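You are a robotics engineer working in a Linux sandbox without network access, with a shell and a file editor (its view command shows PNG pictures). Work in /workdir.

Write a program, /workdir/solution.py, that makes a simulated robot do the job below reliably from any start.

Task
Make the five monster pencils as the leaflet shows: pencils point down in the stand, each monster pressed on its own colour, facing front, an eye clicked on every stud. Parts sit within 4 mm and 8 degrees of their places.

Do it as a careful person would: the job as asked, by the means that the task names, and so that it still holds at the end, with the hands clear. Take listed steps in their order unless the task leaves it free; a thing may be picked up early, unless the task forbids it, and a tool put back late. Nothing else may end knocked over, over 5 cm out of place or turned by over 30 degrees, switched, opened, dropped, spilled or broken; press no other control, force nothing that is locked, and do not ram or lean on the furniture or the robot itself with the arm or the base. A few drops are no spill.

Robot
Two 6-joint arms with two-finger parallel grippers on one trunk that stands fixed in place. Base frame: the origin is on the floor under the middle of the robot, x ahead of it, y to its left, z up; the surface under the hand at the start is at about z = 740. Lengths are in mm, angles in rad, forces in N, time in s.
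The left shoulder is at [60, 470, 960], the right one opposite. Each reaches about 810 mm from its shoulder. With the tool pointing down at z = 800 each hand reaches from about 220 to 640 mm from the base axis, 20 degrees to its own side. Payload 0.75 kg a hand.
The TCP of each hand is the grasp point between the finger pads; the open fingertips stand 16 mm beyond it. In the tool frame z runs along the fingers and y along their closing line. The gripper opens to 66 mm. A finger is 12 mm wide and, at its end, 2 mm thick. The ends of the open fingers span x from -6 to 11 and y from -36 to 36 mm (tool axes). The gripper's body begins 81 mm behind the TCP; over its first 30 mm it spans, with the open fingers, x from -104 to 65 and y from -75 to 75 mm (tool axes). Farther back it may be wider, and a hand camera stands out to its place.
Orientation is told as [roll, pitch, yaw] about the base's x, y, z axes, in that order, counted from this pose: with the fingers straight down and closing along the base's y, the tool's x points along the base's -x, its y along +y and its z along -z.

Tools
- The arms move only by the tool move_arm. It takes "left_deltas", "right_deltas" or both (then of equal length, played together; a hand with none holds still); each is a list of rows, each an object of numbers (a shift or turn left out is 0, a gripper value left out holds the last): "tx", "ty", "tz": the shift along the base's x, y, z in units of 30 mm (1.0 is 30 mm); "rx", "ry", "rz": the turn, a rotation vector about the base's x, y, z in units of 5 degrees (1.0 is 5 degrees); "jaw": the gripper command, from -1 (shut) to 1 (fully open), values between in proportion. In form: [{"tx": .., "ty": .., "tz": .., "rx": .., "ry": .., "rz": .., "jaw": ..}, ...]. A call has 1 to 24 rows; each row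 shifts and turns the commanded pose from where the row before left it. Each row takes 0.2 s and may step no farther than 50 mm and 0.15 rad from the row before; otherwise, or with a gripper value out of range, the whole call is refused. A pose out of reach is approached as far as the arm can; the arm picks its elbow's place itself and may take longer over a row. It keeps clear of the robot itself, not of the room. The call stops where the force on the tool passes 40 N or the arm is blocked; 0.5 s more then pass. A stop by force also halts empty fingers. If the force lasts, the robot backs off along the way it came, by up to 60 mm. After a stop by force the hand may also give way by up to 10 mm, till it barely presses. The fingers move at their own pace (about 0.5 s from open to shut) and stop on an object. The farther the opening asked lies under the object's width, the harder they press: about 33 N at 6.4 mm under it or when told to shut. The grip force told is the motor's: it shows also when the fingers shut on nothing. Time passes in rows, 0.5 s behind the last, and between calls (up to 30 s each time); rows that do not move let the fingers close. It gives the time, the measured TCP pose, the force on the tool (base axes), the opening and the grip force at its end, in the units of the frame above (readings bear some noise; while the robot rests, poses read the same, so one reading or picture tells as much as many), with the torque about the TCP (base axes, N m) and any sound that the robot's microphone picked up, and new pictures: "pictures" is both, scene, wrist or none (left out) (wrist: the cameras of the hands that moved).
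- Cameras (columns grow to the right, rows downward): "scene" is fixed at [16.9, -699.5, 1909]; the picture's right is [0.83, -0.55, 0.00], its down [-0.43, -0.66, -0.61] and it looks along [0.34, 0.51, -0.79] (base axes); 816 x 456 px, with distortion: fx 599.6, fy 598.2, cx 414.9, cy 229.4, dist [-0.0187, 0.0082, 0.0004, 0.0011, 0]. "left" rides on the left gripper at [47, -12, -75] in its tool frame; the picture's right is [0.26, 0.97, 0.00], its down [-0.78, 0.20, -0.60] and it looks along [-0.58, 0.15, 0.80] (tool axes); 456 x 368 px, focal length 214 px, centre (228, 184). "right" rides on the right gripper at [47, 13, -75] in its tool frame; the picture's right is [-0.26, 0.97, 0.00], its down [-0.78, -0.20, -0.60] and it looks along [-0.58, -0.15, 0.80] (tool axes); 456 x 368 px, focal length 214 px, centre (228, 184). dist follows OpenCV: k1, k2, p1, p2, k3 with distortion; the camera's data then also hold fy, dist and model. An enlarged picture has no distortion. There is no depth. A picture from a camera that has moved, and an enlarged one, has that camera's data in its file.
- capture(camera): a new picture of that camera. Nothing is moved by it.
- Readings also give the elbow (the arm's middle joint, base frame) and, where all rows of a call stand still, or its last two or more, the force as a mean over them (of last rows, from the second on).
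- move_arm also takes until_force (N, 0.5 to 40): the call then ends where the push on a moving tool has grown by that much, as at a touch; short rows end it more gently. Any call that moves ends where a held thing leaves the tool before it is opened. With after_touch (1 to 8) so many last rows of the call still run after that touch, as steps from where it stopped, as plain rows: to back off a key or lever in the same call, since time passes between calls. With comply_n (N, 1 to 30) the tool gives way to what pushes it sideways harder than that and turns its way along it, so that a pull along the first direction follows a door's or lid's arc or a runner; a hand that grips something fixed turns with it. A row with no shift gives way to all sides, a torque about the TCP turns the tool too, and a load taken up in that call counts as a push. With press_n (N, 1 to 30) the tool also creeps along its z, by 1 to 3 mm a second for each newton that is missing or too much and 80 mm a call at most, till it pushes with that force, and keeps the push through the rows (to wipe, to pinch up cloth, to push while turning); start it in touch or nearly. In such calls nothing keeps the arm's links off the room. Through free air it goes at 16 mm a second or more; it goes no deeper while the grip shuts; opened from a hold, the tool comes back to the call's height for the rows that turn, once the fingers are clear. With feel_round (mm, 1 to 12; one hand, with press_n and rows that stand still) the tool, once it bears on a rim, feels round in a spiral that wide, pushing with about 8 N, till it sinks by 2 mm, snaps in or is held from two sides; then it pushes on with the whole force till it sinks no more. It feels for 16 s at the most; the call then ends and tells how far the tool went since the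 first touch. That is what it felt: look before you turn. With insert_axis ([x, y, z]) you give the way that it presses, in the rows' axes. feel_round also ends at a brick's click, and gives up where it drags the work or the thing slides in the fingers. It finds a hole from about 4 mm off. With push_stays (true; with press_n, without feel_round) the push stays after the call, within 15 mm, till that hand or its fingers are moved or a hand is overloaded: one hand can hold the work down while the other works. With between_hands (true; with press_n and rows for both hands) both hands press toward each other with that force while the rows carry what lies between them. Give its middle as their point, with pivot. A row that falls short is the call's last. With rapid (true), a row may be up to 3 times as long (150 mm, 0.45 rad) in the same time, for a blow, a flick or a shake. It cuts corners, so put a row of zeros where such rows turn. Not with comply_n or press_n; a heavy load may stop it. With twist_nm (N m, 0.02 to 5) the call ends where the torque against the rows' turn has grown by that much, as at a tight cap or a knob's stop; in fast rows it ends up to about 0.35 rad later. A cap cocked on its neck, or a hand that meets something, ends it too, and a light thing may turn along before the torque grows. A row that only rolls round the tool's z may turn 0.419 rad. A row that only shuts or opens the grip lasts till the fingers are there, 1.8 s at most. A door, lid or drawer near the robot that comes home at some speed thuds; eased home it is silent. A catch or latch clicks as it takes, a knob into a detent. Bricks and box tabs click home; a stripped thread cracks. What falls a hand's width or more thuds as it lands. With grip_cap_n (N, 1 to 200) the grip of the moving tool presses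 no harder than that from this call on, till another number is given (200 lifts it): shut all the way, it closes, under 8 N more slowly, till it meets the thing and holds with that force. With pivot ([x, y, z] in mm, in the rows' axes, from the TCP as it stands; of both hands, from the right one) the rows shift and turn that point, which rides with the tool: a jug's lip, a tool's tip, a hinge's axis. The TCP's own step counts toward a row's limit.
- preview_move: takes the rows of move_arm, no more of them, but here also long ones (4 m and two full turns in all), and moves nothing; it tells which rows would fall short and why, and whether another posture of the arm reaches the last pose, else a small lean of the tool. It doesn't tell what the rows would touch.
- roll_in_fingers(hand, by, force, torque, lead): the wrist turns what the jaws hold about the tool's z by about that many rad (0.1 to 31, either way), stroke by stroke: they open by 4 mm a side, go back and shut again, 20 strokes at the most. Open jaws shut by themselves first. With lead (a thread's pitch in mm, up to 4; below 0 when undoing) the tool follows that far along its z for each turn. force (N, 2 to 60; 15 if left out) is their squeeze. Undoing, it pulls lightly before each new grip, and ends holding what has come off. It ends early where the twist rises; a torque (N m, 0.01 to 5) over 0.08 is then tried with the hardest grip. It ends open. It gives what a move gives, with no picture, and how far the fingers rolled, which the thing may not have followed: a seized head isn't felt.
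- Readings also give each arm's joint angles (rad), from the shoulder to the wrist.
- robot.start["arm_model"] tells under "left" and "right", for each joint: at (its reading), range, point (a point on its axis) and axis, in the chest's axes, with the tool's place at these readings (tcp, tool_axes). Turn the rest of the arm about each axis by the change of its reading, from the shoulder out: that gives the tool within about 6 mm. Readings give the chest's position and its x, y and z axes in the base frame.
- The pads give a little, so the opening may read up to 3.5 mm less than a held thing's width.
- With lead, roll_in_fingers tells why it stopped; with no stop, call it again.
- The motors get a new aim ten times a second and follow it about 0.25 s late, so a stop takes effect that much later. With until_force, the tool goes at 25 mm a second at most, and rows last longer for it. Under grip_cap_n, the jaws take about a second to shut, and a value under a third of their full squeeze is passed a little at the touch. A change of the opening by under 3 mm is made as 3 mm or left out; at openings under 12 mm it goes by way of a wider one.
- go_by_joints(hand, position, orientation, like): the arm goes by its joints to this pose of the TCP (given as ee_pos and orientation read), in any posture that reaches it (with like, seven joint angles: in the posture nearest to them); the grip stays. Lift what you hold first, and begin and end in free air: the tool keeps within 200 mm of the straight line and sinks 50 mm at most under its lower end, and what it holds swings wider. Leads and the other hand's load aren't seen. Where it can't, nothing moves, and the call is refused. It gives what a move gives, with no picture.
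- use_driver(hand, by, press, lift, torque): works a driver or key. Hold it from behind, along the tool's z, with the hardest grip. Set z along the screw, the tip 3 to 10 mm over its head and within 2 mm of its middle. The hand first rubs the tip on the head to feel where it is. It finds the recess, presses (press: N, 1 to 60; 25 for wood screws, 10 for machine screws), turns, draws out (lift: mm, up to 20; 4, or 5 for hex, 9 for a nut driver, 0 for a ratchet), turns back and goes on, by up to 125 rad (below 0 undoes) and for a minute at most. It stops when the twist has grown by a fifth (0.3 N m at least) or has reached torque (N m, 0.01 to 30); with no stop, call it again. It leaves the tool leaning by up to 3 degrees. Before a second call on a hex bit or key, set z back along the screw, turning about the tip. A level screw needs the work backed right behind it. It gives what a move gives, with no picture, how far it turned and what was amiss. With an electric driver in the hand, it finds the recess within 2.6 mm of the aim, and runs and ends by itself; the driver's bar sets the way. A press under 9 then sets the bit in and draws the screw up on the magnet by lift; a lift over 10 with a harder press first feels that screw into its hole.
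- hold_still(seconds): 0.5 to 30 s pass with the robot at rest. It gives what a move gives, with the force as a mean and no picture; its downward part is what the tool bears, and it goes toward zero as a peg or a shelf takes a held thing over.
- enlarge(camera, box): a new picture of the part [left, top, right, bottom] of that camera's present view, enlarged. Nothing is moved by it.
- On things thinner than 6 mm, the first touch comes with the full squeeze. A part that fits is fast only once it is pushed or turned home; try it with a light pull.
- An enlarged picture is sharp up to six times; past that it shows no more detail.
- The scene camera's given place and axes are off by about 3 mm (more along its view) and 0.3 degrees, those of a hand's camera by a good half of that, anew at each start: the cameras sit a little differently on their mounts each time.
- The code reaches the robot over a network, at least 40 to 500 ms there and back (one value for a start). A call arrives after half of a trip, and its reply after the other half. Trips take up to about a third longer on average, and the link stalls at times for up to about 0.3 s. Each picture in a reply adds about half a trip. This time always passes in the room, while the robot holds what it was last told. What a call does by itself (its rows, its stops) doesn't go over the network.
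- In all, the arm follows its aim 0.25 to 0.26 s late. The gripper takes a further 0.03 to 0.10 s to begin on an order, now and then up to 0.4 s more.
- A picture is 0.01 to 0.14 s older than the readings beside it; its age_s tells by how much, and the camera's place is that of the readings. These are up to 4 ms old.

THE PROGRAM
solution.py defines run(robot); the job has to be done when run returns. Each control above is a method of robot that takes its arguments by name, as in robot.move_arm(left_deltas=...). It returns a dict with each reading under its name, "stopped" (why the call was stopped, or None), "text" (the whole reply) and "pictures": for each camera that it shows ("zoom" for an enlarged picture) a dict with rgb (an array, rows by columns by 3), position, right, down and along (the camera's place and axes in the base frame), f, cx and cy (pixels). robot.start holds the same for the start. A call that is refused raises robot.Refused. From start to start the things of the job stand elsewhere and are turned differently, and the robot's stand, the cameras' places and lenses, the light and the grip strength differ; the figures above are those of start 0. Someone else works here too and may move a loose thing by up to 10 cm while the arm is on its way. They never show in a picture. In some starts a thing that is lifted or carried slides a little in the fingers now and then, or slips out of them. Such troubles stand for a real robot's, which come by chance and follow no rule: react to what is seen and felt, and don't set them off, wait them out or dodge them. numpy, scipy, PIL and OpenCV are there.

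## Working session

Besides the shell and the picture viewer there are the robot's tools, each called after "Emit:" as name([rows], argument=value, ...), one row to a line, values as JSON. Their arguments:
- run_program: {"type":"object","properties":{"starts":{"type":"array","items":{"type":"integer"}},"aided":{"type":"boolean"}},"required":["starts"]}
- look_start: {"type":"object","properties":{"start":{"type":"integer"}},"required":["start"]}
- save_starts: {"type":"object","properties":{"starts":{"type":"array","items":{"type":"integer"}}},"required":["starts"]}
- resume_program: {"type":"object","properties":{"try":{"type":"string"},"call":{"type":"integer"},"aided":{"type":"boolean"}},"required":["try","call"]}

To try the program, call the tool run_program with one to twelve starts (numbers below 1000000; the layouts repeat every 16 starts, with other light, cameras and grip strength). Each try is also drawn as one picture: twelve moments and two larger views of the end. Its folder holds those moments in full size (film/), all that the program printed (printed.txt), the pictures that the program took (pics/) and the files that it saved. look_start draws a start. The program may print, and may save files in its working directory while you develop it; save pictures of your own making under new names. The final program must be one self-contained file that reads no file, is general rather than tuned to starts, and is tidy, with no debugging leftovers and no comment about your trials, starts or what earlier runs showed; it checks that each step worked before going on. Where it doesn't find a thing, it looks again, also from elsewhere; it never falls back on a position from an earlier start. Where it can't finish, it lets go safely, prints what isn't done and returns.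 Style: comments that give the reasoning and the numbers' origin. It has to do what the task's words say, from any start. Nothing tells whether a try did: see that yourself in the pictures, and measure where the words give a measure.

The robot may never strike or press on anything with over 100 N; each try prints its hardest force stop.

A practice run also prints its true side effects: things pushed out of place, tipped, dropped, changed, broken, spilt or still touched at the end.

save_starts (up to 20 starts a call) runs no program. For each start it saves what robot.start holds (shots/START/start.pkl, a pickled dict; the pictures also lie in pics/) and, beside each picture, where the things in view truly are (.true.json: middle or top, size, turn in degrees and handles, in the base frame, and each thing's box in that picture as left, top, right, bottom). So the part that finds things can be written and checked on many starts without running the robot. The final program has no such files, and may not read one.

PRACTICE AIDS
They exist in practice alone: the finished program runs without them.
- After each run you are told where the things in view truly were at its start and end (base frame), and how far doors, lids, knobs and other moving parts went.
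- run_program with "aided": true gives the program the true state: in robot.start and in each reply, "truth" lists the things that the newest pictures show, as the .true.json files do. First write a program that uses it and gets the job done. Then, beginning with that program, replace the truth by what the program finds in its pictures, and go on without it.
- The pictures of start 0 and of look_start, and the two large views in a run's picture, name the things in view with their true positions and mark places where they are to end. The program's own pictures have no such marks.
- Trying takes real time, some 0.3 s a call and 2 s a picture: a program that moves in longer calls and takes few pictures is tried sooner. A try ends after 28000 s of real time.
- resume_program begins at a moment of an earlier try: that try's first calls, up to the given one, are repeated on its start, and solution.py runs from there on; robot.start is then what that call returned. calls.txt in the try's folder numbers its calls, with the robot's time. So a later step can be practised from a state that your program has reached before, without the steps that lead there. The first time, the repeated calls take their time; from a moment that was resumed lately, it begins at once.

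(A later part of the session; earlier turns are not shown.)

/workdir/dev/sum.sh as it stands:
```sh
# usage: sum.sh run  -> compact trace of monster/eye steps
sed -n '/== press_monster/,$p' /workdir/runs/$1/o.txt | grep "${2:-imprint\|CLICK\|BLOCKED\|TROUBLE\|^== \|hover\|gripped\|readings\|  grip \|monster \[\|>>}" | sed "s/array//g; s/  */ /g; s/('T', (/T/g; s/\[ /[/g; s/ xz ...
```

```bash
cd /workdir && cat src/b_arm.py
```

```text
# ---------------------------------------------------------------- the arms

# Link lengths and joint ranges are those of robot.start["arm_model"], less its idle third joint.
# The wrist's pitch is kept above 0.25 and the elbow above 0.6: where two axes line up, or the
# arm is straight, rows fall short.
UPPER_ARM = np.array([59.55, 0., 300.])
FOREARM, HAND = 300., 199.7
LOWEST = np.array([-3.0, -1.75, 0.6, -2.98, 0.25, -2.98])
HIGHEST = np.array([3.0, 1.17, 2.95, 2.98, 2.1, 2.98])
# Measured on the joints: how far an aim has to reverse before the joint follows (friction),
# how far a joint hangs under its aim, and how far it gives for each N mm of load.
PLAY = np.array([5, 34, 12, 7, 7, 7]) * 1e-3
SAG = np.array([0, 16, 5, 0, 2, 0]) * 1e-3
GIVE = np.array([4, 5, 1.5, 17, 3.5, 40]) * 1e-6
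OPEN = 66.
PARKED = np.array([0.25, -0.5, 2.1, 0., 1.3, 0.2])      # drawn back, high over its own side


def hand_balls(side, gap):
    """Balls (x, y, z, radius in tool axes) that fill the hand at an opening.

    A finger is a wedge, 12 wide and 2.5 thick at its end and 58 by 20 at its root. Behind the
    fingers come their rail, the motor, the camera on one side and its counterweight on the other.
    """
    balls = []
    for z, across, finger in itertools.product((14.8, 11, 6, 0, -9, -21, -36, -54), (-1, 0, 1), (-1, 1)):
        back = 17 - z
        radius = 1.25 + 0.128 * back
        balls.append((2.5 - 0.035 * back + across * (5.7 + 0.33 * back - radius),
                      finger * (gap / 2 + 1.25 + 0.238 * back), z, radius))
    balls += [(x, y, -84, 13) for x in (-6, 18) for y in np.linspace(-63, 63, 8)]
    balls += [(-3, 0, z, 40) for z in (-125, -160, -200)]
    balls += [(53, 15 * side, -81, 17), (38, 12 * side, -95, 16), (-82, 0, -105, 30), (-50, 0, -120, 22)]
    return np.array(balls, float)


def way_out(R):
    """The way off a part: in the plane between the pads, half way between upward and backward."""
    return unit(UP - R[2, 1] * R[:, 1] - R[:, 2])


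class Grip(NamedTuple):
    """A part's origin and axes in the tool's axes; or arrays of them, for many grips."""
    at: np.ndarray
    axes: np.ndarray

    def pose(self, place, axes):
        """The tool's pose when the part has this one."""
        R = axes @ np.swapaxes(self.axes, -1, -2)
        return place - (R @ self.at[..., None])[..., 0], R

    def only(self, index):
        return Grip(self.at[index], self.axes[index])


class Arm:
    """One arm: its kinematics, what it must keep clear of, and its moves.

    `q` are the true joint angles (the readings plus the calibrated offsets). The tool
    move_arm takes shifts of a commanded pose; `aim` is that pose, kept as joint readings.
    """

    def __init__(self, rig, name):
        self.rig, self.name = rig, name
        self.side = 1 if name == 'right' else -1
        self.shoulder = np.array([60., -470. * self.side, 960.])
        self.offset = np.zeros(6)
        self.slack = np.zeros(6)        # which end of its play each joint lies at
        self.held = self.origin = None      # the part in the hand and where it lay
        self.grip = self.imprint = None     # how it sits there and how it looked when gripped
        self.balance = np.ones(3)       # the camera's white balance
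        self.reading = None
        start = rig.robot.start
        self.read(start)
        self.aim = self.reading.copy()
        p, R = self.pose()
        camera = (start.get('pictures') or {}).get(name) or rig.robot.capture(camera=name)['pictures'][name]  #dev
        #final camera = start['pictures'][name]
        axes = Rotation.from_matrix(np.stack([camera[k] for k in ('right', 'down', 'along')], 1)).as_matrix()
        self.mount = self.told_mount = R.T @ (camera['position'] - p), R.T @ axes
        self.lens = camera['f'], np.array([camera['cx'], camera['cy']]), np.array(camera['rgb'].shape[1::-1])

    # -- kinematics

    def chain(self, q):
        """Elbow, wrist, TCP and tool axes for one set of joint angles or an array of them."""
        waist = turn(2, self.side * q[..., 0])
        elbow = self.shoulder + waist @ turn(1, q[..., 1]) @ UPPER_ARM
        forearm = waist @ turn(1, q[..., 1] + q[..., 2])
        wrist = elbow + FOREARM * forearm[..., 2]
        R = forearm @ turn(2, self.side * q[..., 3]) @ turn(1, q[..., 4]) @ turn(2, self.side * q[..., 5])
        return elbow, wrist, wrist + HAND * R[..., 2], R

    def joints(self, p, R):
        """Joint angles for tool poses, elbow up and wrist pitched forward; NaN out of reach."""
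        w = p - HAND * R[..., 2] - self.shoulder
        upper, crank = norm(UPPER_ARM), np.arctan2(UPPER_ARM[0], UPPER_ARM[2])
        bend = np.arccos(np.clip(((w * w).sum(-1) - upper ** 2 - FOREARM ** 2) / (2 * upper * FOREARM), -1, 1))
        lean = (np.arctan2(norm(w[..., :2], axis=-1), w[..., 2])
                - np.arctan2(FOREARM * np.sin(bend), upper + FOREARM * np.cos(bend)))
        M = np.swapaxes(turn(2, heading(w)) @ turn(1, lean + bend), -1, -2) @ R
        q = np.stack([self.side * heading(w), lean - crank, bend + crank,
                      self.side * np.arctan2(M[..., 1, 2], M[..., 0, 2]), np.arccos(np.clip(M[..., 2, 2], -1, 1)),
                      self.side * np.arctan2(M[..., 2, 1], -M[..., 2, 0])], -1)
        return np.where(((q > LOWEST) & (q < HIGHEST)).all(-1, keepdims=True), q, np.nan)

    def jacobian(self, q, point=np.zeros(3)):
        """Shift of a point of the tool (three rows) and its turn (three more) for each joint."""
        _, _, p, R = self.chain(np.r_[[q], q + 1e-5 * np.eye(6)])
        p = p + R @ point
        return np.c_[p[1:] - p[0], turn_between(R[0], R[1:])].T / 1e-5

    @staticmethod
    def strain(q):
        """Zero well within the joints' ranges, one at an end of one, infinite out of reach."""
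        margin = np.minimum(q - LOWEST, HIGHEST - q)
        return np.nan_to_num((np.maximum(1 - margin / 0.35, 0) ** 2).sum(-1), nan=np.inf)

    @property
    def q(self):
        return self.reading + self.offset

    def pose(self):
        return self.chain(self.q)[2:]

    def where(self, point):
        p, R = self.pose()
        return p + R @ point

    def local(self, point):
        p, R = self.pose()
        return R.T @ (point - p)

    def read(self, reply):
        """Take over a reply. The joint readings are coarse (1.5 mrad), so the told pose refines them."""
        q = np.delete(reply[self.name + '_joint angles'], 2)
        _, _, p, R = self.chain(q)
        told = Rotation.from_euler('xyz', reply[self.name + '_orientation']).as_matrix() @ DOWNWARD
        weight = 1 / np.repeat([0.12, 1e-3, 6e-4], [3, 3, 6])
        miss = np.r_[reply[self.name + '_ee_pos'] - p, turn_between(R, told), np.zeros(6)]
        q = q + np.linalg.lstsq(np.r_[self.jacobian(q), np.eye(6)] * weight[:, None], miss * weight, rcond=None)[0]
        if self.reading is not None:    # a joint that creeps toward its aim uses up its slack
            self.slack = np.clip(self.slack - (q - self.reading), -PLAY / 2, PLAY / 2)
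        self.reading = q
        self.gap = reply[self.name + '_finger_gap']
        self.force = np.array(reply.get(self.name + '_mean force', reply[self.name + '_force']))
        if self.held:
            self.held.move(self.where(self.grip.at), self.pose()[1] @ self.grip.axes)

    def hold(self, part):
        """Note that the part, where it now is, rides with the tool."""
        self.held, self.grip = part, Grip(self.local(part.place), self.pose()[1].T @ part.axes)
        part.known = False

    def lose(self):
        """Note that the hand is empty; gives what it held."""
        part, self.held, self.grip = self.held, None, None
        return part

    # -- keeping clear

    def solids(self, q=None):
        """This arm as an obstacle for the other one."""
        elbow, wrist, p, R = self.chain(self.q if q is None else q)
        half = self.gap / 2
        return ([rod(self.shoulder, elbow, 55), rod(elbow, wrist, 48), rod(wrist, p - 125 * R[:, 2], 42),
                 solid(p + R @ [6, 0, -84], (24, 75, 12), 0, R),
                 solid(p + R @ [0, 0, -50], (24, half + 22, 22), 3, R),
                 solid(p + R @ [2, 0, -18], (15, half + 12, 12), 2, R),
                 solid(p + R @ [2, 0, 5], (9, half + 5, 11), 1, R)]
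                + [solid(p + R @ b[:3], radius=b[3]) for b in hand_balls(self.side, 0)[-4:]])

    def balls(self):
        """Balls that fill the hand as it now is, and then its load."""
        balls = hand_balls(self.side, self.gap)
        if self.held:
            load = self.held.balls()
            balls = np.r_[balls, np.c_[self.grip.at + load[:, :3] @ self.grip.axes.T, load[:, 3]]]
        return balls

    def clearance(self, q, solids, gap=None):
        """Least distance of hand, forearm and load from the solids; -inf for a pose out of reach.

        With a gap, it is that of the hand alone at this opening.
        """
        q = np.atleast_2d(q)
        clear = np.full(len(q), -np.inf)
        reached = ~np.isnan(q[:, 0])
        elbow, wrist, p, R = self.chain(q[reached])
        balls = self.balls() if gap is None else hand_balls(self.side, gap)
        forearm = elbow[:, None] + np.linspace(0, 0.85, 6)[:, None] * (wrist - elbow)[:, None]
        points = np.concatenate([p[:, None] + balls[:, :3] @ np.swapaxes(R, 1, 2), forearm], 1)
        clear[reached] = (distance(points, solids) - np.r_[balls[:, 3], np.full(6, 45)]).min(1, initial=np.inf)
        return clear

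    def obstacles(self, without=()):
        return self.rig.world.solids((self.held, *without)) + self.rig.other(self).solids()

    def between(self, q0, q1, step):
        """Joint angles from q0 (left out) to q1, so close that no part of the hand moves over `step`."""
        lever = np.array([650, 650, 480, 220, 220, 130])
        n = int(max(norm((q1 - q0) * lever) / step, np.abs(q1 - q0).sum() / 0.145)) + 1   # a row turns 0.15 at most
        return q0 + (q1 - q0) * np.arange(1, n + 1)[:, None] / n

    def route(self, goal, solids):
        """Corners of a clear way in joint space: straight, or by random poses above the two ends."""
        ends = np.array([self.q, goal])
        at_ends = self.clearance(ends, solids)
        tcp = self.chain(ends)[2]

        def clear(q0, q1, strict):
            # 22 mm covers the arm's lag and sag; next to an end the room there has to do
            way = self.between(q0, q1, 14)
            from_ends = norm(self.chain(way)[2][:, None] - tcp, axis=2)
            wanted = np.minimum((at_ends - 3 + 0.25 * strict * from_ends).min(1), 12 + 10 * strict)
            return (self.clearance(way, solids) > wanted).all()

        if clear(*ends, 1):
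            return [goal]
        rng = np.random.default_rng(self.rig.calls)
        trees = [[[ends[0]]], [[ends[1]]]]
        for attempt in range(900):
            k, strict, wild = attempt % 2, ramp(attempt, 700, 60), rng.random()
            branch = trees[k][rng.integers(len(trees[k]))] if attempt % 6 > 1 and attempt > 30 else trees[k][0]
            _, _, p, R = self.chain(branch[-1])
            via = self.joints(p + rng.uniform([-120, -60, 0], [30, 60, 140]) * [wild, wild, 1],
                              rotation(rng.normal(0, 0.15 * wild, 3)) @ R)
            if np.isnan(via[0]) or attempt % 5 == 4:
                via = branch[-1] + rng.uniform(0.1, 0.7, 6) * (PARKED - branch[-1])
            if not clear(branch[-1], via, strict):
                continue
            trees[k].append(branch + [via])
            for far in trees[1 - k][:1] + trees[1 - k][1:][-3:]:
                if clear(via, far[-1], strict):
                    corners = trees[k][-1] + far[::-1]
                    if attempt > 60: log('  route attempts', attempt)  #dev
                    return (corners[::-1] if k else corners)[1:]
        raise Trouble('no clear way for the %s arm' % self.name)

    # -- moving

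    def send(self, aims, hold=0, jaw=None, **options):
        """Play joint aims as rows, then `hold` still rows. Gives the last reply."""
        _, _, p, R = self.chain(np.array([self.aim, *aims]))
        rows = []
        if len(aims):
            steps = np.c_[np.diff(p, axis=0) / 30, np.degrees(turn_between(R[:-1], R[1:])) / 5]
            rows = [dict(zip(('tx', 'ty', 'tz', 'rx', 'ry', 'rz'), step)) for step in steps.tolist()]
        rows += [{'tx': 0.} for _ in range(hold)]
        if jaw is not None:
            rows[0]['jaw'] = float(np.clip(2 * jaw / OPEN - 1, -1, 1))
        for first in range(0, len(rows), 24):
            reply = self.rig.call('move_arm', **{self.name + '_deltas': rows[first:first + 24]}, **options)
            if reply['stopped']:        # the robot then takes the measured pose as the commanded one
                self.aim, self.slack = self.reading.copy(), np.zeros(6)
                raise Trouble('the %s arm was stopped: %s' % (self.name, reply['stopped']))
        if len(aims):
            self.aim = aims[-1].copy()
        return reply

    def follow(self, way, step, anew=False, **options):
        """Go through true joint angles. Each aim leads its joint by half the play, so none lags.

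        A short move keeps the sag that the arm has now; a long one (`anew`) starts from the usual.
        """
        hang = -SAG if anew else self.aim - self.reading - self.slack
        slack, last, aims = self.slack, self.q, [self.aim]
        for q, size in zip(way, np.broadcast_to(step, len(way))):
            slack, last = np.clip(slack + 6 * (q - last), -PLAY / 2, PLAY / 2), q
            aims += list(self.between(aims[-1], q - self.offset + hang + slack, min(size, 28)))
        reply = self.send(aims[1:], **options)
        self.slack = slack
        return reply

    def travel(self, goal, without=(), **options):
        """Go to joint angles by a clear way, slowly where things are near."""
        if np.isnan(goal).any():
            raise Trouble('the %s arm cannot reach its goal' % self.name)
        solids = self.obstacles(without)
        corners = [self.q] + self.route(goal, solids)
        way = np.concatenate([self.between(a, b, 24) for a, b in zip(corners, corners[1:])])
        room = self.clearance(way, solids)
        log('  travel', self.name, self.chain(goal)[2], len(corners) - 2, 'room', room.min())  #dev
        self.follow(way, np.clip(0.6 * room, 8, 28), anew=True, **options)
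        if np.abs(self.aim - self.reading).max() > 0.12:     # twice the most lag: a row fell short
            log('   lag', (self.aim - self.reading) * 1000, self.reading * 10)  #dev
            self.aim, self.slack = self.reading - SAG, np.zeros(6)
            raise Trouble('the %s arm did not get where it was sent' % self.name)

    def straight(self, p, R):
        """Joint angles along a straight line of the tool, about every 5 mm."""
        p0, R0 = self.pose()
        swing = turn_between(R0, R)
        share = np.linspace(0, 1, int(max(norm(p - p0) / 5, norm(swing) / 0.03)) + 2)[1:, None]
        return self.joints(p0 + share * (p - p0), rotation(share * swing) @ R0)

    def slide(self, p, R=None, step=10, **options):
        """Move the tool straight to a pose, `step` mm a row."""
        way = self.straight(p, self.pose()[1] if R is None else R)
        if np.isnan(way).any() or np.abs(np.diff(np.r_[[self.q], way], axis=0)).max() > 0.4:
            raise Trouble('the %s arm cannot go straight there' % self.name)
        stride = max(1, int(step / 8))
        return self.follow(way[::-stride][::-1], 1.6 * step, **options)

    def retreat(self, shift):
        """Move the tool straight by so much, or as far as it reaches."""
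        p, R = self.pose()
        way = self.straight(p + shift, R)
        way = way[np.logical_and.accumulate(np.abs(np.diff(np.r_[[self.q], way], axis=0)).max(1) < 0.2)]
        self.follow(way, 13, hold=1)

    def nudge(self, point, target, R, within, sink=0.):
        """One correction of a point of the tool toward a target, by the readings.

        A joint that has to reverse first crosses its play, which is uncertain; so this uses the
        set of joints that promises the least miss, in units of `within`, that doubt counted in.
        With `sink`, the shoulder lowers the aim by so much while the others keep the line.
        """
        J, within = self.jacobian(self.q, point), np.array(within)
        miss = np.r_[target - self.where(point), turn_between(self.pose()[1], R)]
        used, drive = np.array(list(itertools.product((0., 1.), repeat=6))), np.zeros(6)
        if sink:
            drive[1] = sink / -J[2, 1]
            used, miss, within[2] = used[used[:, 1] == 0], miss - J @ drive, np.inf
            drive[1] += 0.8 * (np.sign(sink) * PLAY[1] / 2 - self.slack[1])
        J, miss = J / within[:, None], miss / within
        Js = J * used[:, None]
        moves = np.linalg.solve(np.swapaxes(Js, 1, 2) @ Js + 100 * np.eye(6), (miss @ Js)[..., None])[..., 0]
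        cross = (np.sign(moves) * PLAY / 2 - self.slack) * used
        doubt = norm(J, axis=0) * (0.12 * np.abs(cross) + 0.15 * np.abs(moves))
        best = np.argmin(((moves @ J.T - miss) ** 2 + doubt ** 2).sum(1))
        change, before, slack = drive + moves[best] + 0.7 * cross[best], self.reading, self.slack
        reply = self.send(self.between(self.aim, self.aim + change, 20), hold=1)
        went = self.reading - before
        self.slack = np.where((np.abs(went) > 2e-3) & (went * change > 0), np.sign(change) * PLAY / 2,
                              np.clip(slack + change - went, -PLAY / 2, PLAY / 2))
        return reply

    def settle(self, point, target, R, within, tries):
        """Correct till the miss (three shifts, three turns) is within bounds, or the tries are used up."""
        for attempt in range(tries + 1):
            miss = np.r_[target - self.where(point), turn_between(self.pose()[1], R)]
            if (np.abs(miss) < within).all() or attempt == tries:
                log('   settle', self.name, attempt, miss[:3], np.degrees(miss[3:]))  #dev
                return
            self.nudge(point, target, R, within)

    def drift(self, point):
        """How the tool turns for each mm that a point of it sinks while the wrist's joints rest."""
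        J = self.jacobian(self.q, point)
        return J[3:, :3] @ np.linalg.solve(J[:3, :3], -UP)

    def give(self, point):
        """How far the shoulder gives for each newton that pushes a point of the tool upward."""
        return GIVE[1] * -self.jacobian(self.q, point)[2, 1]

    def lag(self, point):
        """The shoulder's lag behind its aim, as a push downward at a point of the tool; friction is in it."""
        return (self.aim - self.reading)[1] / self.give(point)

    def relax(self, point, friction):
        """Aim at where the arm is, so that it pushes no more and stays when it lets go.

        `friction` is the lag at which the arm sank through free air.
        """
        self.slack, hang = np.array([0, PLAY[1] / 6, 0, 0, 0, 0]), -SAG
        hang[1] = friction * self.give(point) - PLAY[1] / 3
        self.send(self.between(self.aim, self.reading + hang, 20), hold=1)

    def draw(self, point, way, far):
        """Raise a point of the tool by `far` along a line, keeping to it by the readings.

        A part that has clicked is never pulled: it would bring its pencil along.
        """
        start, R = self.where(point), self.pose()[1]
        for _ in range(int(far / 6) + 4):
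            risen = self.where(point)[2] - start[2]
            if risen > far or self.held and self.rig.clicked():
                break
            self.nudge(point, start + way * (risen + 5) / way[2], R, (0.6, 0.6, 1, 0.012, 0.012, 0.03), -6)
            log('    draw', self.where(point) - start - way * (self.where(point)[2] - start[2]) / way[2], self.where(point)[2] - start[2], np.degrees(turn_between(R, self.pose()[1])), self.force)  #dev

    def fingers(self, gap, **options):
        return self.send([], hold=4, jaw=gap, **options)

    def park(self):
        if norm(self.q - PARKED) > 0.2:
            self.travel(PARKED)

    # -- its camera

    def view(self, picture, reading=None):
        _, _, p, R = self.chain(self.q if reading is None else reading + self.offset)
        view = View(picture, p + R @ self.mount[0], R @ self.mount[1], self.balance)
        balls = hand_balls(self.side, self.gap)[:48]
        for finger in balls[0::2], balls[1::2]:
            skin = finger[:, None, :3] + (finger[:, None, 3:] + 1) * np.r_[np.eye(3), -np.eye(3)]
            outline = np.clip(view.project(p + skin.reshape(-1, 3) @ R.T), -9999, 9999)
            cv2.fillConvexPoly(view.open, cv2.convexHull(outline.astype(np.int32)), 0)
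        return view

    def picture(self):
        """The whole picture, taken at rest."""
        return self.send([], hold=1, pictures='wrist')['pictures'][self.name]

    def pixel(self, point):
        """Where the camera shows a point of the tool, and how many pixels a mm is there (more off its axis)."""
        seen = (point - self.mount[0]) @ self.mount[1]
        (f, middle, _), deep = self.lens, np.maximum(seen[..., 2], 1)
        return f * seen[..., :2] / deep[..., None] + middle, f * norm(seen, axis=-1) / deep ** 2

    def outlook(self, points):
        """How many mm round points of the tool the camera shows, past the fingers and the load."""
        at, large = self.pixel(points)
        balls = self.balls() if self.held else hand_balls(self.side, OPEN)
        balls = balls[balls[:, 2] > -60]
        sight, to_ball = points - self.mount[0], balls[:, :3] - self.mount[0]
        apart = np.arccos(unit(sight) @ unit(to_ball).T) - balls[:, 3] / norm(to_ball, axis=1)
        return np.minimum(np.minimum(at, self.lens[2] - at).min(1) / large, apart.min(1) * norm(sight, axis=1))

    def enlarged(self, point, half):
        """An enlarged picture of all within `half` mm of a point of the tool."""
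        (at, large), size = self.pixel(point), self.lens[2]
        if (at < 0).any() or (at > size).any():
            raise Trouble('the %s camera does not face the thing' % self.name)
        scale = np.clip(2 * half * large / size[1], 1 / 6, 1)      # six times enlarged is as sharp as it gets
        corner = np.clip(at - size * scale / 2, 0, size * (1 - scale))
        box = np.r_[corner, corner + size * scale].round().astype(int).tolist()
        return self.rig.call('enlarge', camera=self.name, box=box)['pictures']['zoom']

    def zoom(self, point, half):
        picture = self.enlarged(self.local(point), half)
        view, (_, _, p, R) = self.view(picture), self.chain(self.reading)
        view.place += picture['position'] - p - R @ self.told_mount[0]      # the arm creeps on after a move
        self.rig.kept(view)  #dev
        return view


class View:
    """A picture with the calibrated place and axes (right, down, along) of its camera.

    `open` marks what the hand's own fingers leave free.
    """

    def __init__(self, picture, place, axes, balance):
        self.rgb = np.minimum(picture['rgb'] * balance, 255).astype(np.uint8)
        self.place, self.axes, self.open = place, axes, np.ones(self.rgb.shape[:2], np.uint8)
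        self.f, self.middle = picture['f'], np.array([picture['cx'], picture['cy']])

    def project(self, points):
        seen = (points - self.place) @ self.axes
        return self.f * seen[..., :2] / np.maximum(seen[..., 2:], 1e-3) + self.middle

    def rays(self, pixels):
        flat = (np.asarray(pixels) - self.middle) / self.f
        return unit(np.concatenate([flat, np.ones_like(flat[..., :1])], -1) @ self.axes.T)

    def sample(self, points, image=None):
        """The picture (or one made from it) at a 2D array of points; zero outside it."""
        at = np.clip(self.project(points) - 0.5, -9, 9999).astype(np.float32)
        return cv2.remap(self.rgb if image is None else image, at[..., 0], at[..., 1], cv2.INTER_LINEAR)


class Rig:
    """The robot's two arms and the world that they work in."""

    def __init__(self, robot, world):
        self.robot, self.world, self.calls, self.heard = robot, world, 0, ''
        self.failures = 0       # attempts in a row that went wrong
        self.truth, self.nviews, self.tag = robot.start.get('truth'), 0, ''  #dev
        self.arms = Arm(self, 'left'), Arm(self, 'right')

    def other(self, arm):
        return self.arms[arm is self.arms[0]]

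    def clicked(self):
        """Whether a snap was heard since a part was last gripped."""
        return 'snap' in self.heard

    def whim(self, shape):
        """Random costs that grow with each failure, so that the next attempt goes another way."""
        return min(self.failures, 4) * np.random.default_rng(self.calls).random(shape)

    def call(self, name, **arguments):
        try:
            reply = getattr(self.robot, name)(**arguments)
        except self.robot.Refused as refusal:
            raise Trouble('the robot refused: %s' % refusal) from refusal
        self.calls += 1
        self.heard += ''.join(line for line in reply['text'].splitlines() if line.startswith('heard'))
        self.time = reply.get('time', getattr(self, 'time', 0))  #dev
        self.truth = reply.get('truth', self.truth)  #dev
        for line in reply['text'].split('\n'):  #dev
            if not line.startswith(('time', 'left_', 'right_', 'left: ', 'right: ', 'chest', 'taken', 'stops so')) and 'times; it' not in line: log('    >>', self.calls, line)  #dev
        if 'left_joint angles' in reply:
            for arm in self.arms:
                arm.read(reply)
        return reply

    def kept(self, view):  #dev
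        self.nviews += 1; view.n = self.nviews; view.truth = self.truth; view.tag = self.tag; view.hands = [(a.pose(), a.gap) for a in self.arms]  #dev
        with open('views.pkl', 'ab') as f: pickle.dump({**view.__dict__, 'call': self.calls}, f)  #dev
        return view  #dev
```

```bash
cd /workdir && sh dev/sum.sh 035_start123 | head -90
```

```text
== press_monster green monster time 887.0
 monster [534.1 -144.9 794.7] 5.79 pair 0.0 scores 0.81 0.43 0.12 miss 0.04 lean [0. 0.] ([530.0, -142.0, 792.0], 9.0, 0)
 grip green monster right az -6.0 tilt 34.0 slant 0.0 cost 0.8
 imprint [0.3 0.3] 0.81 0.81
 readings say [0.4 0.5 -0.2] picture [0.2 0.4 0.1]
 gripped green monster 42.8 [0. -0.5 -0. ] [0.4 -0. -0.3] T[4.4, -2.5, 3. ]), -4, 0)
 monster [365.9 38.6 779.4] 35.83 pair 30.0 scores 0.87 0.38 0.63 miss 0.29 lean [0. 0.] ([361.0, 40.0, 776.0], 34.0, 1)
 grip green monster left az -6.0 tilt 34.0 slant 0.0 cost 0.71
 imprint [-0.6 -1.2] 0.81 0.81
 readings say [-0.7 -0.3 -1.2] picture [-1.2 -0.3 -0.6]
 gripped green monster 43.0 [-0.1 0.1 1.1] [-0.8 -0.2 -0.1] T[4.5, -1.8, 1.5]), 1, 1)
 hover [5.3 5.3 0.9] [0. 0. -0.] T[3.9, -3.5, 3.5]), 1, 2) ([527.0, 254.0, 842.0], 10.0, 3)
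 imprint [0. 0.] 0.77 0.77
 >> 502 heard: snap
 CLICK [3.3 -1.3 -28.2]
== turn_front green monster time 1119.5
 monster [538.8 250.2 931.9] -2.11 pair -0.55 scores 0.83 0.45 0.57 miss 0.47 lean [-0. 0.3] ([533.0, 253.0, 929.0], -2.0, 3)
== press_monster purple monster time 1131.2
 monster [619.2 -108. 794.7] -0.63 pair 2.0 scores 0.64 0.49 0.41 miss 0.23 lean [0. 0.] ([615.0, -105.0, 792.0], 0.0, 0)
 grip purple monster right az 6.0 tilt 46.0 slant 0.0 cost 1.33
 imprint [-0.6 -0.3] 0.78 0.78
 readings say [-0.3 -0.5 0.1] picture [-0.1 -0.6 -0.2]
 gripped purple monster 43.9 [-0.7 0.4 -0.6] [-1.1 -0.1 -0.5] T[3.4, -2.9, 3.8]), -1, 0)
 monster [366.6 38.3 778.5] 2.26 pair 2.0 scores 0.7 0.39 0.41 miss 0.24 lean [0. 0.] ([361.0, 40.0, 776.0], 2.0, 2)
 grip purple monster left az 6.0 tilt 34.0 slant 0.0 cost 0.83
 imprint [0.6 0. ] 0.63 0.63
 readings say [0.3 0.5 -0.2] picture [0.2 0.6 0. ]
 gripped purple monster 43.9 [0.5 -0.4 0.3] [0.8 0.1 0.2] T[5.8, -1.5, 1.9]), 0, 1)
 hover [1.4 -6.2 1.3] [-0. 0. 0.] T[4. , -3.7, 3. ]), 0, 1) ([525.0, 183.0, 842.0], -29.0, 2)
 imprint [0. 0.] 0.4 0.4
 BLOCKED
 hover [3.6 -7.5 0.8] [-2.6 -0.3 0. ] T[4.7, -2.9, 2.4]), 0, 2) ([526.0, 183.0, 842.0], -30.0, 3)
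 imprint [0. 0.] 0.41 0.41
 BLOCKED
 hover [2.2 -10. 0.6] [2.6 0.3 -0. ] T[4.2, -3.5, 2.9]), 0, 1) ([526.0, 182.0, 842.0], -31.0, 4)
 imprint [0. 0.] 0.41 0.41
 BLOCKED
 hover [3.5 -11. 0.7] [-0.3 2.6 0. ] T[4.4, -3.3, 2.6]), 0, 1) ([526.0, 182.0, 842.0], -30.0, 5)
 imprint [0. 0.] 0.42 0.42
 BLOCKED
 hover [3.2 -10.9 0.6] [0.3 -2.6 -0. ] T[4. , -3.7, 3. ]), 0, 2) ([526.0, 182.0, 842.0], -30.0, 5)
 imprint [0. 0.] 0.42 0.42
 BLOCKED
TROUBLE the purple monster does not click onto its pencil 747
== check_pencil purple pencil time 1527.4
== press_monster purple monster time 1538.4
 monster [365.4 195.5 778.3] 91.97 pair 88.0 scores 0.66 0.29 0.41 miss 0.16 lean [0. 0.] ([361.0, 198.0, 776.0], 89.0, 2)
 grip purple monster left az 6.0 tilt 34.0 slant 0.0 cost 0.71
 imprint [1.2 -0.6] 0.66 0.66
 readings say [0.4 -0. -1. ] picture [-0.2 1.3 -0.3]
 gripped purple monster 44.0 [-0.5 -0.3 -0.4] [-0.1 -0.3 -1.4] T[6.2, -3.1, 2.2]), 3, 1)
 hover [4.1 -10.7 -0.1] [-0. 0. 0.] T[3.1, -3.6, 2.8]), 0, 4) ([526.0, 182.0, 842.0], -30.0, 5)
 imprint [0. 2.1] 0.22 0.04
TROUBLE the purple monster has slid in the fingers 818
== check_pencil purple pencil time 1683.1
== press_monster purple monster time 1693.9
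 monster [368.3 198.7 777.6] 87.48 pair 88.0 scores 0.7 0.32 0.41 miss 0.01 lean [0. 0.] ([363.0, 202.0, 776.0], 88.0, 1)
 grip purple monster left az 6.0 tilt 34.0 slant 0.0 cost 0.68
 imprint [0.6 0.3] 0.63 0.63
 readings say [-0.3 0.4 2. ] picture [0.4 0.5 0.1]
 gripped purple monster 43.9 [-0.2 -0.3 0.3] [-0.5 0.1 2.3] T[5. , -2.2, 1.2]), -1, 0)
 hover [3.4 -11.3 0.8] [-0. 0. 0.] T[4.3, -3. , 2. ]), 0, 1) ([526.0, 182.0, 842.0], -30.0, 5)
 imprint [0. 0.] 0.44 0.44
 >> 903 heard: snap
 CLICK [2.1 -1.2 -28.9]
== turn_front purple monster time 1831.4
 monster [531.9 174.2 931.4] -0.48 pair -1.95 scores 0.78 0.46 0.37 miss 0.08 lean [0. -3.] ([527.0, 178.0, 929.0], 1.0, 3)
== press_monster orange monster time 1848.5
 monster [531.7 -220.2 794.1] -2.05 pair -6.0 scores 0.52 0.44 0.79 miss 0.14 lean [0. 0.] ([529.0, -217.0, 792.0], -4.0, 0)
 grip orange monster right az 0.0 tilt 28.0 slant 0.0 cost 0.81
 imprint [0. 0.] 0.84 0.84
 readings say [-0.1 -0.1 -0.2] picture [0. 0. 0.]
 gripped orange monster 44.0 [0.3 -0.2 -0. ] [0.2 -0.3 -0.2] T[4.4, -2.9, 2.3]), 2, 0)
 monster [364.3 36. 778.3] 88.32 pair 88.0 scores 0.71 0.29 0.76 miss 0.01 lean [0. 0.] ([360.0, 38.0, 776.0], 89.0, 2)
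 grip orange monster left az -84.0 tilt 40.0 slant 0.0 cost 1.15
 imprint [-0.3 -0.3] 0.78 0.78
 readings say [1.1 1.7 -0.6] picture [-0.3 -0.2 -0.1]
 gripped orange monster 30.4 [0.3 -0.4 -0.3] [1.4 1.3 -0.9] T[4.2, -0.8, 0.6]), -1, 2)
 hover [-9.9 -3.1 -0.2] [0. 0. -0.] T[3.5, -2.4, 2. ]), -1, 0) ([520.0, 119.0, 842.0], 0.0, 4)
 imprint [0. 0.] 0.71 0.71
 BLOCKED
 hover [-11. -5.3 -0.7] [-0.3 2.6 0. ] T[3.8, -2.8, 2.2]), -1, 0) ([520.0, 118.0, 842.0], 0.0, 5)
 imprint [0. 0.] 0.71 0.71
 BLOCKED
 hover [-10.9 -5.7 -0.2] [0.3 -2.6 -0. ] T[3.9, -2.8, 2.1]), -1, 0) ([520.0, 118.0, 842.0], 0.0, 5)
 imprint [0. 0.] 0.69 0.69
 BLOCKED
 hover [-11. -5.8 -0.2] [2.6 0.3 -0. ] T[3.3, -2.4, 2.2]), -1, 0) ([520.0, 118.0, 842.0], 0.0, 5)
 imprint [0. 0.] 0.68 0.68
 BLOCKED
```

```bash
cd /workdir && sed -n '/== press_monster purple/,$p' runs/035_start123/o.txt | grep "hover\|down\|press \|BLOCKED\|CLICK" | sed "s/array//g; s/  */ /g; s/('T', (/T/g; s/\[ /[/g" | awk '/hover/{n++} n>=1 && n<=3' | cut -c1-130 | head -60
```

```text
 hover [1.4 -6.2 1.3] [-0. 0. 0.] T[4. , -3.7, 3. ]), 0, 1) ([525.0, 183.0, 842.0], -29.0, 2)
 down [-0.1 -0.3 23.7] [-1.7 -2.1 0.1] lag 0.31 [-0.8 1.3 1.6]
 down [-0.4 -0.4 19.6] [-1.3 -1.8 -0.2] lag 1.17 [-2. 2.7 1.2]
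 down [-0.2 0.1 14.8] [-1.1 -1.6 0. ] lag 2.24 [-1.6 1.5 0.4]
 down [-0.4 1.7 8.5] [-0.3 -1.1 0.2] lag 1.34 [-4. 4.8 0.3]
 down [0.3 0.9 6.5] [-0.3 -1.1 0. ] lag 1.49 [-2.4 2.1 1.9]
 down [0.3 -0.2 4.4] [-0.2 -1.1 -0.1] lag 1.35 [-2.6 3. 2.1]
 down [-0.2 -0.9 2.1] [-0. -0.9 -0.2] lag 1.26 [-4. 3.3 -0.7]
 down [-0.3 -0.8 1. ] [0.2 -0.8 -0.6] lag 2.32 [-1. 1. 2.2]
 down [0.2 -0.5 -0.5] [0. -0.6 -0.3] lag 2.97 [-4.5 2. 2.3]
 down [0.7 -0.1 -0.7] [0.1 -0.6 -0.1] lag 3.78 [-7.7 7.1 3.9]
 down [1.1 0.3 -0.9] [0. -0.6 0.1] lag 5.18 [-1.3 0.5 7.4]
 down [1.3 0.1 -0.9] [-0.1 -0.6 0.2] lag 6.69 [-4.3 3.4 8.1]
 down [1.1 -0.5 -1. ] [-0.2 -0.6 -0. ] lag 8.54 [2.9 -2.6 12.3]
 BLOCKED
 hover [3.6 -7.5 0.8] [-2.6 -0.3 0. ] T[4.7, -2.9, 2.4]), 0, 2) ([526.0, 183.0, 842.0], -30.0, 3)
 down [-1. 0.7 22.3] [-1.3 -1.9 0.2] lag 0.73 [3.4 -1.7 2.9]
 down [-0.2 -0.5 19.8] [-1.4 -1.9 0. ] lag 2.17 [-1.6 1.5 2.7]
 down [-0.4 -0.2 12.9] [-0.8 -1.4 -0.1] lag 0.9 [-3.8 4.4 -0.2]
 down [-0.2 0. 9.5] [-0.5 -1.2 -0.1] lag 1.83 [-3.4 4. 0.8]
 down [0.1 -0.2 8.3] [-0.6 -1.1 0. ] lag 2.68 [-1.4 0.9 3.1]
 down [0.1 0. 4.6] [-0.3 -0.9 0. ] lag 1.85 [-4.5 1.8 1.8]
 down [-0.4 -0. 1. ] [-0. -0.6 0.1] lag 1.08 [-3.6 5.1 0.6]
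 down [0.1 0.1 0.2] [0.1 -0.6 0.1] lag 1.87 [-5.3 4.8 2.2]
 down [0.6 0.2 -0.1] [0.2 -0.6 0.1] lag 2.97 [-5. 5. 2.1]
 down [1.4 -0.1 -0.4] [0.1 -0.8 0. ] lag 4.2 [-1.6 1.7 5.1]
 down [2. -0.4 -0.7] [0.2 -1. 0.1] lag 5.32 [-1.5 1.6 7.3]
 down [1.7 -0.6 -0.9] [0.1 -0.9 0.2] lag 6.93 [0.2 -0.5 10.6]
 down [1. -1. -0.9] [0.2 -0.8 -0.3] lag 8.89 [-3.4 2.9 11.9]
 BLOCKED
 hover [2.2 -10. 0.6] [2.6 0.3 -0. ] T[4.2, -3.5, 2.9]), 0, 1) ([526.0, 182.0, 842.0], -31.0, 4)
 down [-0.2 0.7 24.7] [-1.8 -1.9 0.3] lag 0.31 [1.7 -2.4 2.9]
 down [-0.4 0.9 19.5] [-1. -1.5 -0.4] lag 0.25 [-2.9 3. 0.8]
 down [0.3 -0. 16.9] [-1.4 -1.6 0.2] lag 1.7 [-0.4 0.4 2.8]
 down [-0.4 -0.5 12.2] [-0.9 -1.3 0. ] lag 2.23 [1.1 -0.9 2.9]
 down [-0.5 -0.2 7. ] [-0.4 -0.9 -0.1] lag 2.12 [1.2 -1.2 3.4]
 down [-0.2 -0.5 4.4] [-0.3 -0.8 -0.2] lag 1.9 [-0.1 0. 2.9]
 down [0.4 0.5 1.5] [0.2 -0.8 -0.3] lag -0.21 [-4.3 4.5 -0.6]
 down [0.6 0.9 1.2] [0.2 -0.8 -0. ] lag 1.41 [1.6 0. 3.2]
 down [0.4 0.3 -0.1] [0.1 -0.8 -0. ] lag 2.31 [-0.8 0.2 4.1]
 down [1. -0.2 -0.2] [-0.1 -1.1 0.5] lag 3.7 [-1.5 2.1 5.2]
 down [0.1 -0.3 -0.5] [0.3 -0.8 -0.3] lag 5.36 [-3.1 2.8 8.1]
 down [0.3 -0. -0.6] [0.4 -0.9 -0.1] lag 6.74 [-2.9 3. 7.2]
 down [0. -0.3 -1. ] [0.2 -0.9 0.1] lag 8.18 [-2.9 1. 9.4]
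 BLOCKED
```

```bash
cd /workdir && sed -n '/== press_monster orange/,$p' runs/035_start123/o.txt | grep "hover\|down\|press \|BLOCKED\|CLICK" | sed "s/array//g; s/  */ /g; s/('T', (/T/g; s/\[ /[/g" | awk '/hover/{n++} n>=1 && n<=3' | cut -c1-130 | head -50; cat dev/off.py; ls runs/035_start123 | head -30
```

```text
 hover [-9.9 -3.1 -0.2] [0. 0. -0.] T[3.5, -2.4, 2. ]), -1, 0) ([520.0, 119.0, 842.0], 0.0, 4)
 down [-0.1 -0. 20.7] [-1.3 -2.2 -0.2] lag -5.91 [4.6 -1.3 3. ]
 down [-1. -0.4 16.6] [-1. -1.8 -0.4] lag -5.29 [-9. 4.6 -1. ]
 down [-0.8 -0.8 12.7] [-0.7 -1.5 -0. ] lag -4.62 [-1.9 2.8 2.2]
 down [0.5 -0.4 9. ] [-0.5 -1.3 0.3] lag -3.64 [-2.1 1.6 1.8]
 down [0.3 -0.4 5.6] [-0.4 -0.8 0.6] lag -4.15 [0.4 0.9 2.5]
 down [0.1 -0.1 4.4] [-0.2 -0.8 0.5] lag -4.62 [-3.5 2.2 2.1]
 down [0.3 0.2 1. ] [-0. -0.7 0.4] lag -4.49 [-1.4 0.7 2.1]
 down [-0.2 -0.4 -0.1] [-0.1 -0.5 0.4] lag -3.77 [0.4 -0.1 3.5]
 down [-1. -0.4 -0.7] [-0.2 -0.3 0.4] lag -2.24 [-2.9 2.2 5. ]
 down [-0.8 -0.8 -0.6] [-0.3 -0.4 0.3] lag -0.86 [-4.5 1.6 5.6]
 down [0.8 -1.4 -0.5] [-0.6 -0.7 0.3] lag 0.1 [1. -0.8 7.7]
 down [0.6 -1.3 -0.8] [-0.6 -0.4 0.6] lag 1.5 [1. 0.2 11.8]
 BLOCKED
 hover [-11. -5.3 -0.7] [-0.3 2.6 0. ] T[3.8, -2.8, 2.2]), -1, 0) ([520.0, 118.0, 842.0], 0.0, 5)
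 down [0.1 0.4 21.3] [-1. -2.3 0. ] lag -6.22 [2.9 -1.2 3. ]
 down [0. 0.4 16.5] [-0.9 -1.8 0.4] lag -5.53 [-0.5 0.5 2.1]
 down [-0.5 0.7 10.7] [-0.4 -1.3 0.3] lag -5.65 [-6.7 3.8 -0.6]
 down [-0.9 0. 7.5] [-0.3 -1. 0.3] lag -6.26 [-7.1 2.9 0.4]
 down [1.3 -0.7 6.8] [-0.5 -1.3 0.7] lag -5.6 [1.8 -1.1 3.4]
 down [-0.2 -0.7 3.6] [-0.5 -0.8 0.8] lag -4.98 [1.4 0.1 2.3]
 down [-0.4 -0.2 2.3] [-0.3 -0.7 0.8] lag -5.17 [-1.6 1.3 2.8]
 down [-0.1 -0.1 -0.1] [-0.2 -0.7 0.5] lag -5.18 [-3.3 1.1 3.9]
 down [0.4 -1.1 -0.3] [-0.4 -0.8 0.8] lag -3.62 [4.7 -1.8 7.4]
 down [-0.2 -1.2 -0.7] [-0.4 -0.7 0.8] lag -2.06 [1.6 0.1 7.8]
 down [-0.5 -1.2 -0.7] [-0.3 -0.7 0.7] lag -0.58 [-1.9 -0.4 9.1]
 down [-1. -1.3 -0.9] [-0.2 -0.7 0.6] lag 1.28 [1.8 -1.8 12.7]
 BLOCKED
 hover [-10.9 -5.7 -0.2] [0.3 -2.6 -0. ] T[3.9, -2.8, 2.1]), -1, 0) ([520.0, 118.0, 842.0], 0.0, 5)
 down [0.4 0.4 20.8] [-0.3 -2.4 -0.5] lag -6.91 [-4.1 2.6 0.8]
 down [0.5 0.4 16.7] [-0.1 -1.9 -0.2] lag -6.06 [-1. 0.5 2. ]
 down [-0. 0.5 11. ] [0.1 -1. 0.3] lag -6.32 [-1. 1.2 2.7]
 down [0.2 0.5 10.3] [0. -1. 0.4] lag -4.81 [2.1 -0.8 2.9]
 down [-0.6 -0.5 5.3] [0.3 -0.7 0.2] lag -6.34 [-4.4 1.9 0.7]
 down [-0.7 -0.6 5.2] [0.3 -0.7 0.1] lag -6.32 [-2.1 1.6 1.8]
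 down [-0. 0.3 2.6] [0.5 -0.9 0.4] lag -6.35 [3.8 -1.8 3.3]
 down [-0. 1.3 1.4] [0.9 -0.6 0.9] lag -4.94 [-7.1 4.3 -1.2]
 down [-0.7 0.1 0. ] [0.8 -0.5 0.6] lag -4.57 [-6.8 5.1 0.4]
 down [-0.8 -0.5 -0.3] [0.7 -0.4 0.6] lag -3.66 [-8.4 5.5 0.4]
 down [-0.2 -0.9 -0.4] [0.6 -0.7 0.2] lag -2.69 [-9.7 5.4 2.4]
 down [-0.3 -1. -0.6] [0.6 -0.4 0.6] lag -1.48 [-8.4 5. 3.3]
 down [1.4 -0.9 -0.8] [0.7 -0.8 0.7] lag -0.15 [-9.5 4.6 4.3]
 down [-0.2 -0.6 -1. ] [0.9 -0.3 0.3] lag 0.41 [-8.2 3.7 6.7]
 BLOCKED
"""offline: load a survey run and calibrate"""
import os,sys,pickle; os.environ['LOGF']='/dev/null'; exec(open('/workdir/solution.py').read()); OUT=sys.stdout
sys.path.insert(0,'/workdir/dev'); from u import grid
class FakeRobot:
    def __init__(s,n): s.start=pickle.load(open(f'/workdir/shots/{n%16}/start.pkl','rb'))
def survey_of(run):
    D=pickle.load(open(f'/workdir/runs/{run}/D.pkl','rb')); rig=Rig(FakeRobot(int(run.split('start')[1])),World()); shots=[]
    for name,reading,rgb,mount,lens,truth in D:
        arm=rig.arms[name=='right']; arm.mount=arm.told_mount=mount; arm.lens=lens; arm.reading=reading
        v=arm.view(dict(rgb=rgb,f=lens[0],cx=lens[1][0],cy=lens[1][1])); v.truth=truth; shots.append((arm,reading,v))
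    return rig,shots
def mk(d):
    v=View.__new__(View); v.__dict__.update(d); return v
def views_of(r): return [mk(d) for n,d in pickle.load(open(f'/tmp/{r}.pkl','rb'))]
def loadv(run):
    L=[]
    with open(f'/workdir/runs/{run}/views.pkl','rb') as f:
        while 1:
            try: L.append(mk(pickle.load(f)))
            except EOFError: break
    return L
def patch(v,c,half,n=120):
    z=unit(c-v.place); x=unit(np.cross(z,UP)); y=np.cross(z,x); g=np.linspace(-half,half,n)
    return v.sample(c+g[None,:,None]*x+g[:,None,None]*y)
def save(ims,n,f='/tmp/a.png'): cv2.imwrite(f,grid([np.ascontiguousarray(i[...,::-1]) if i.ndim==3 else i for i in ims],n))
def survey_views(run): return [mk({**d,'arm':n}) for n,d in pickle.load(open(f'/workdir/runs/{run}/survey.pkl','rb'))]
SHIFT={0:(0,0),8:(0,0),10:(0,0),12:(0,0),1:(-50,0),3:(-50,0),2:(-50,50),4:(-100,150),5:(0,50),6:(-50,100),14:(-50,100),7:(-100,0),9:(-100,0),11:(0,100),13:(0,100),15:(-100,100)}
TP=dict(purple=233,red=271,blue=309,green=347,orange=385); TM=dict(green=(530,-242,-81),orange=(530,-317,-93),purple=(615,-205,-90),red=(615,-280,-85),blue=(615,-355,-104))
def surveyed(run):
    S,cal,marks,T=pickle.load(open(f'/workdir/runs/{run}/S.pkl','rb')); n=int(run.split('start')[1]); rig=Rig(FakeRobot(n),World())
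    for a,(o,m) in zip(rig.arms,cal): a.offset,a.mount=o,m
    return rig,[(rig.arms[nm=='right'],r,p) for nm,r,p in S],marks,T,np.r_[SHIFT[n%16],0]
R22=['022_start%d'%n for n in (8,20,23,27,30,31,34,44)]
def top(m): return np.ascontiguousarray(np.clip(m,0,255).astype(np.uint8).swapaxes(0,1)[::-1,::-1])
def prep(r):
    rig,shots,marks,T,d=surveyed(r)
    for arm in rig.arms:
        V=[a.view(p,q) for a,q,p in shots if a is arm][:6]
        m=Mosaic(V,np.array([440.,100-200*arm.side,749]),(120,200),8); px=m.rgb[m.seen&(m.value<250)]; b=px[:,2]/px[:,0]; g=np.median((px/px.mean(1,keepdims=True))[b>np.median(b)],0); arm.balance=1/g
    return [a.view(p,q) for a,q,p in shots],marks,T,d
def old(n):
    V=loadv(f'021_start{n}'); S=survey_views(f'021_start{n}')
    for v in V+S: v.open=np.ones(v.rgb.shape[:2],np.uint8)
    m=Mosaic([S[k] for k in (12,13,14,15)],np.array([440.,-100,749]),(120,200),8); px=m.rgb[m.seen&(m.value<250)&(m.value>70)]; b=px[:,2]/px[:,0]; g=np.median((px/px.mean(1,keepdims=True))[b>np.median(b)],0)
    for v in V: v.rgb=np.minimum(v.rgb/g,255).astype(np.uint8)
    return V
def mark(v,c,half,n,*pts):
    im=patch(v,c,half,n).copy(); z=unit(c-v.place); x=unit(np.cross(z,UP)); y=np.cross(z,x)
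    for p,r in pts:
        d=p-v.place; d=d*((c-v.place)@z)/(d@z)+v.place-c; cv2.circle(im,(int(16*((d@x+half)/2/half*(n-1))),int(16*((d@y+half)/2/half*(n-1)))),int(16*r*n/2/half),(0,255,0),1,cv2.LINE_AA,4)
    return im
import base64
class Rb: start={}
def ck(r,n): return restore(Rb,base64.b64encode(open(f'/workdir/runs/{r}/ck_{n}.pkl','rb').read()))
calls.txt
ck_1150.pkl
ck_1154.pkl
ck_1159.pkl
ck_1194.pkl
ck_1203.pkl
ck_142.pkl
ck_146.pkl
ck_205.pkl
ck_209.pkl
ck_265.pkl
ck_268.pkl
ck_318.pkl
ck_321.pkl
ck_375.pkl
ck_379.pkl
ck_508.pkl
ck_513.pkl
ck_770.pkl
ck_773.pkl
ck_838.pkl
ck_841.pkl
ck_86.pkl
ck_910.pkl
ck_916.pkl
film
film.png
imprints.pkl
o.txt
over.pkl
```

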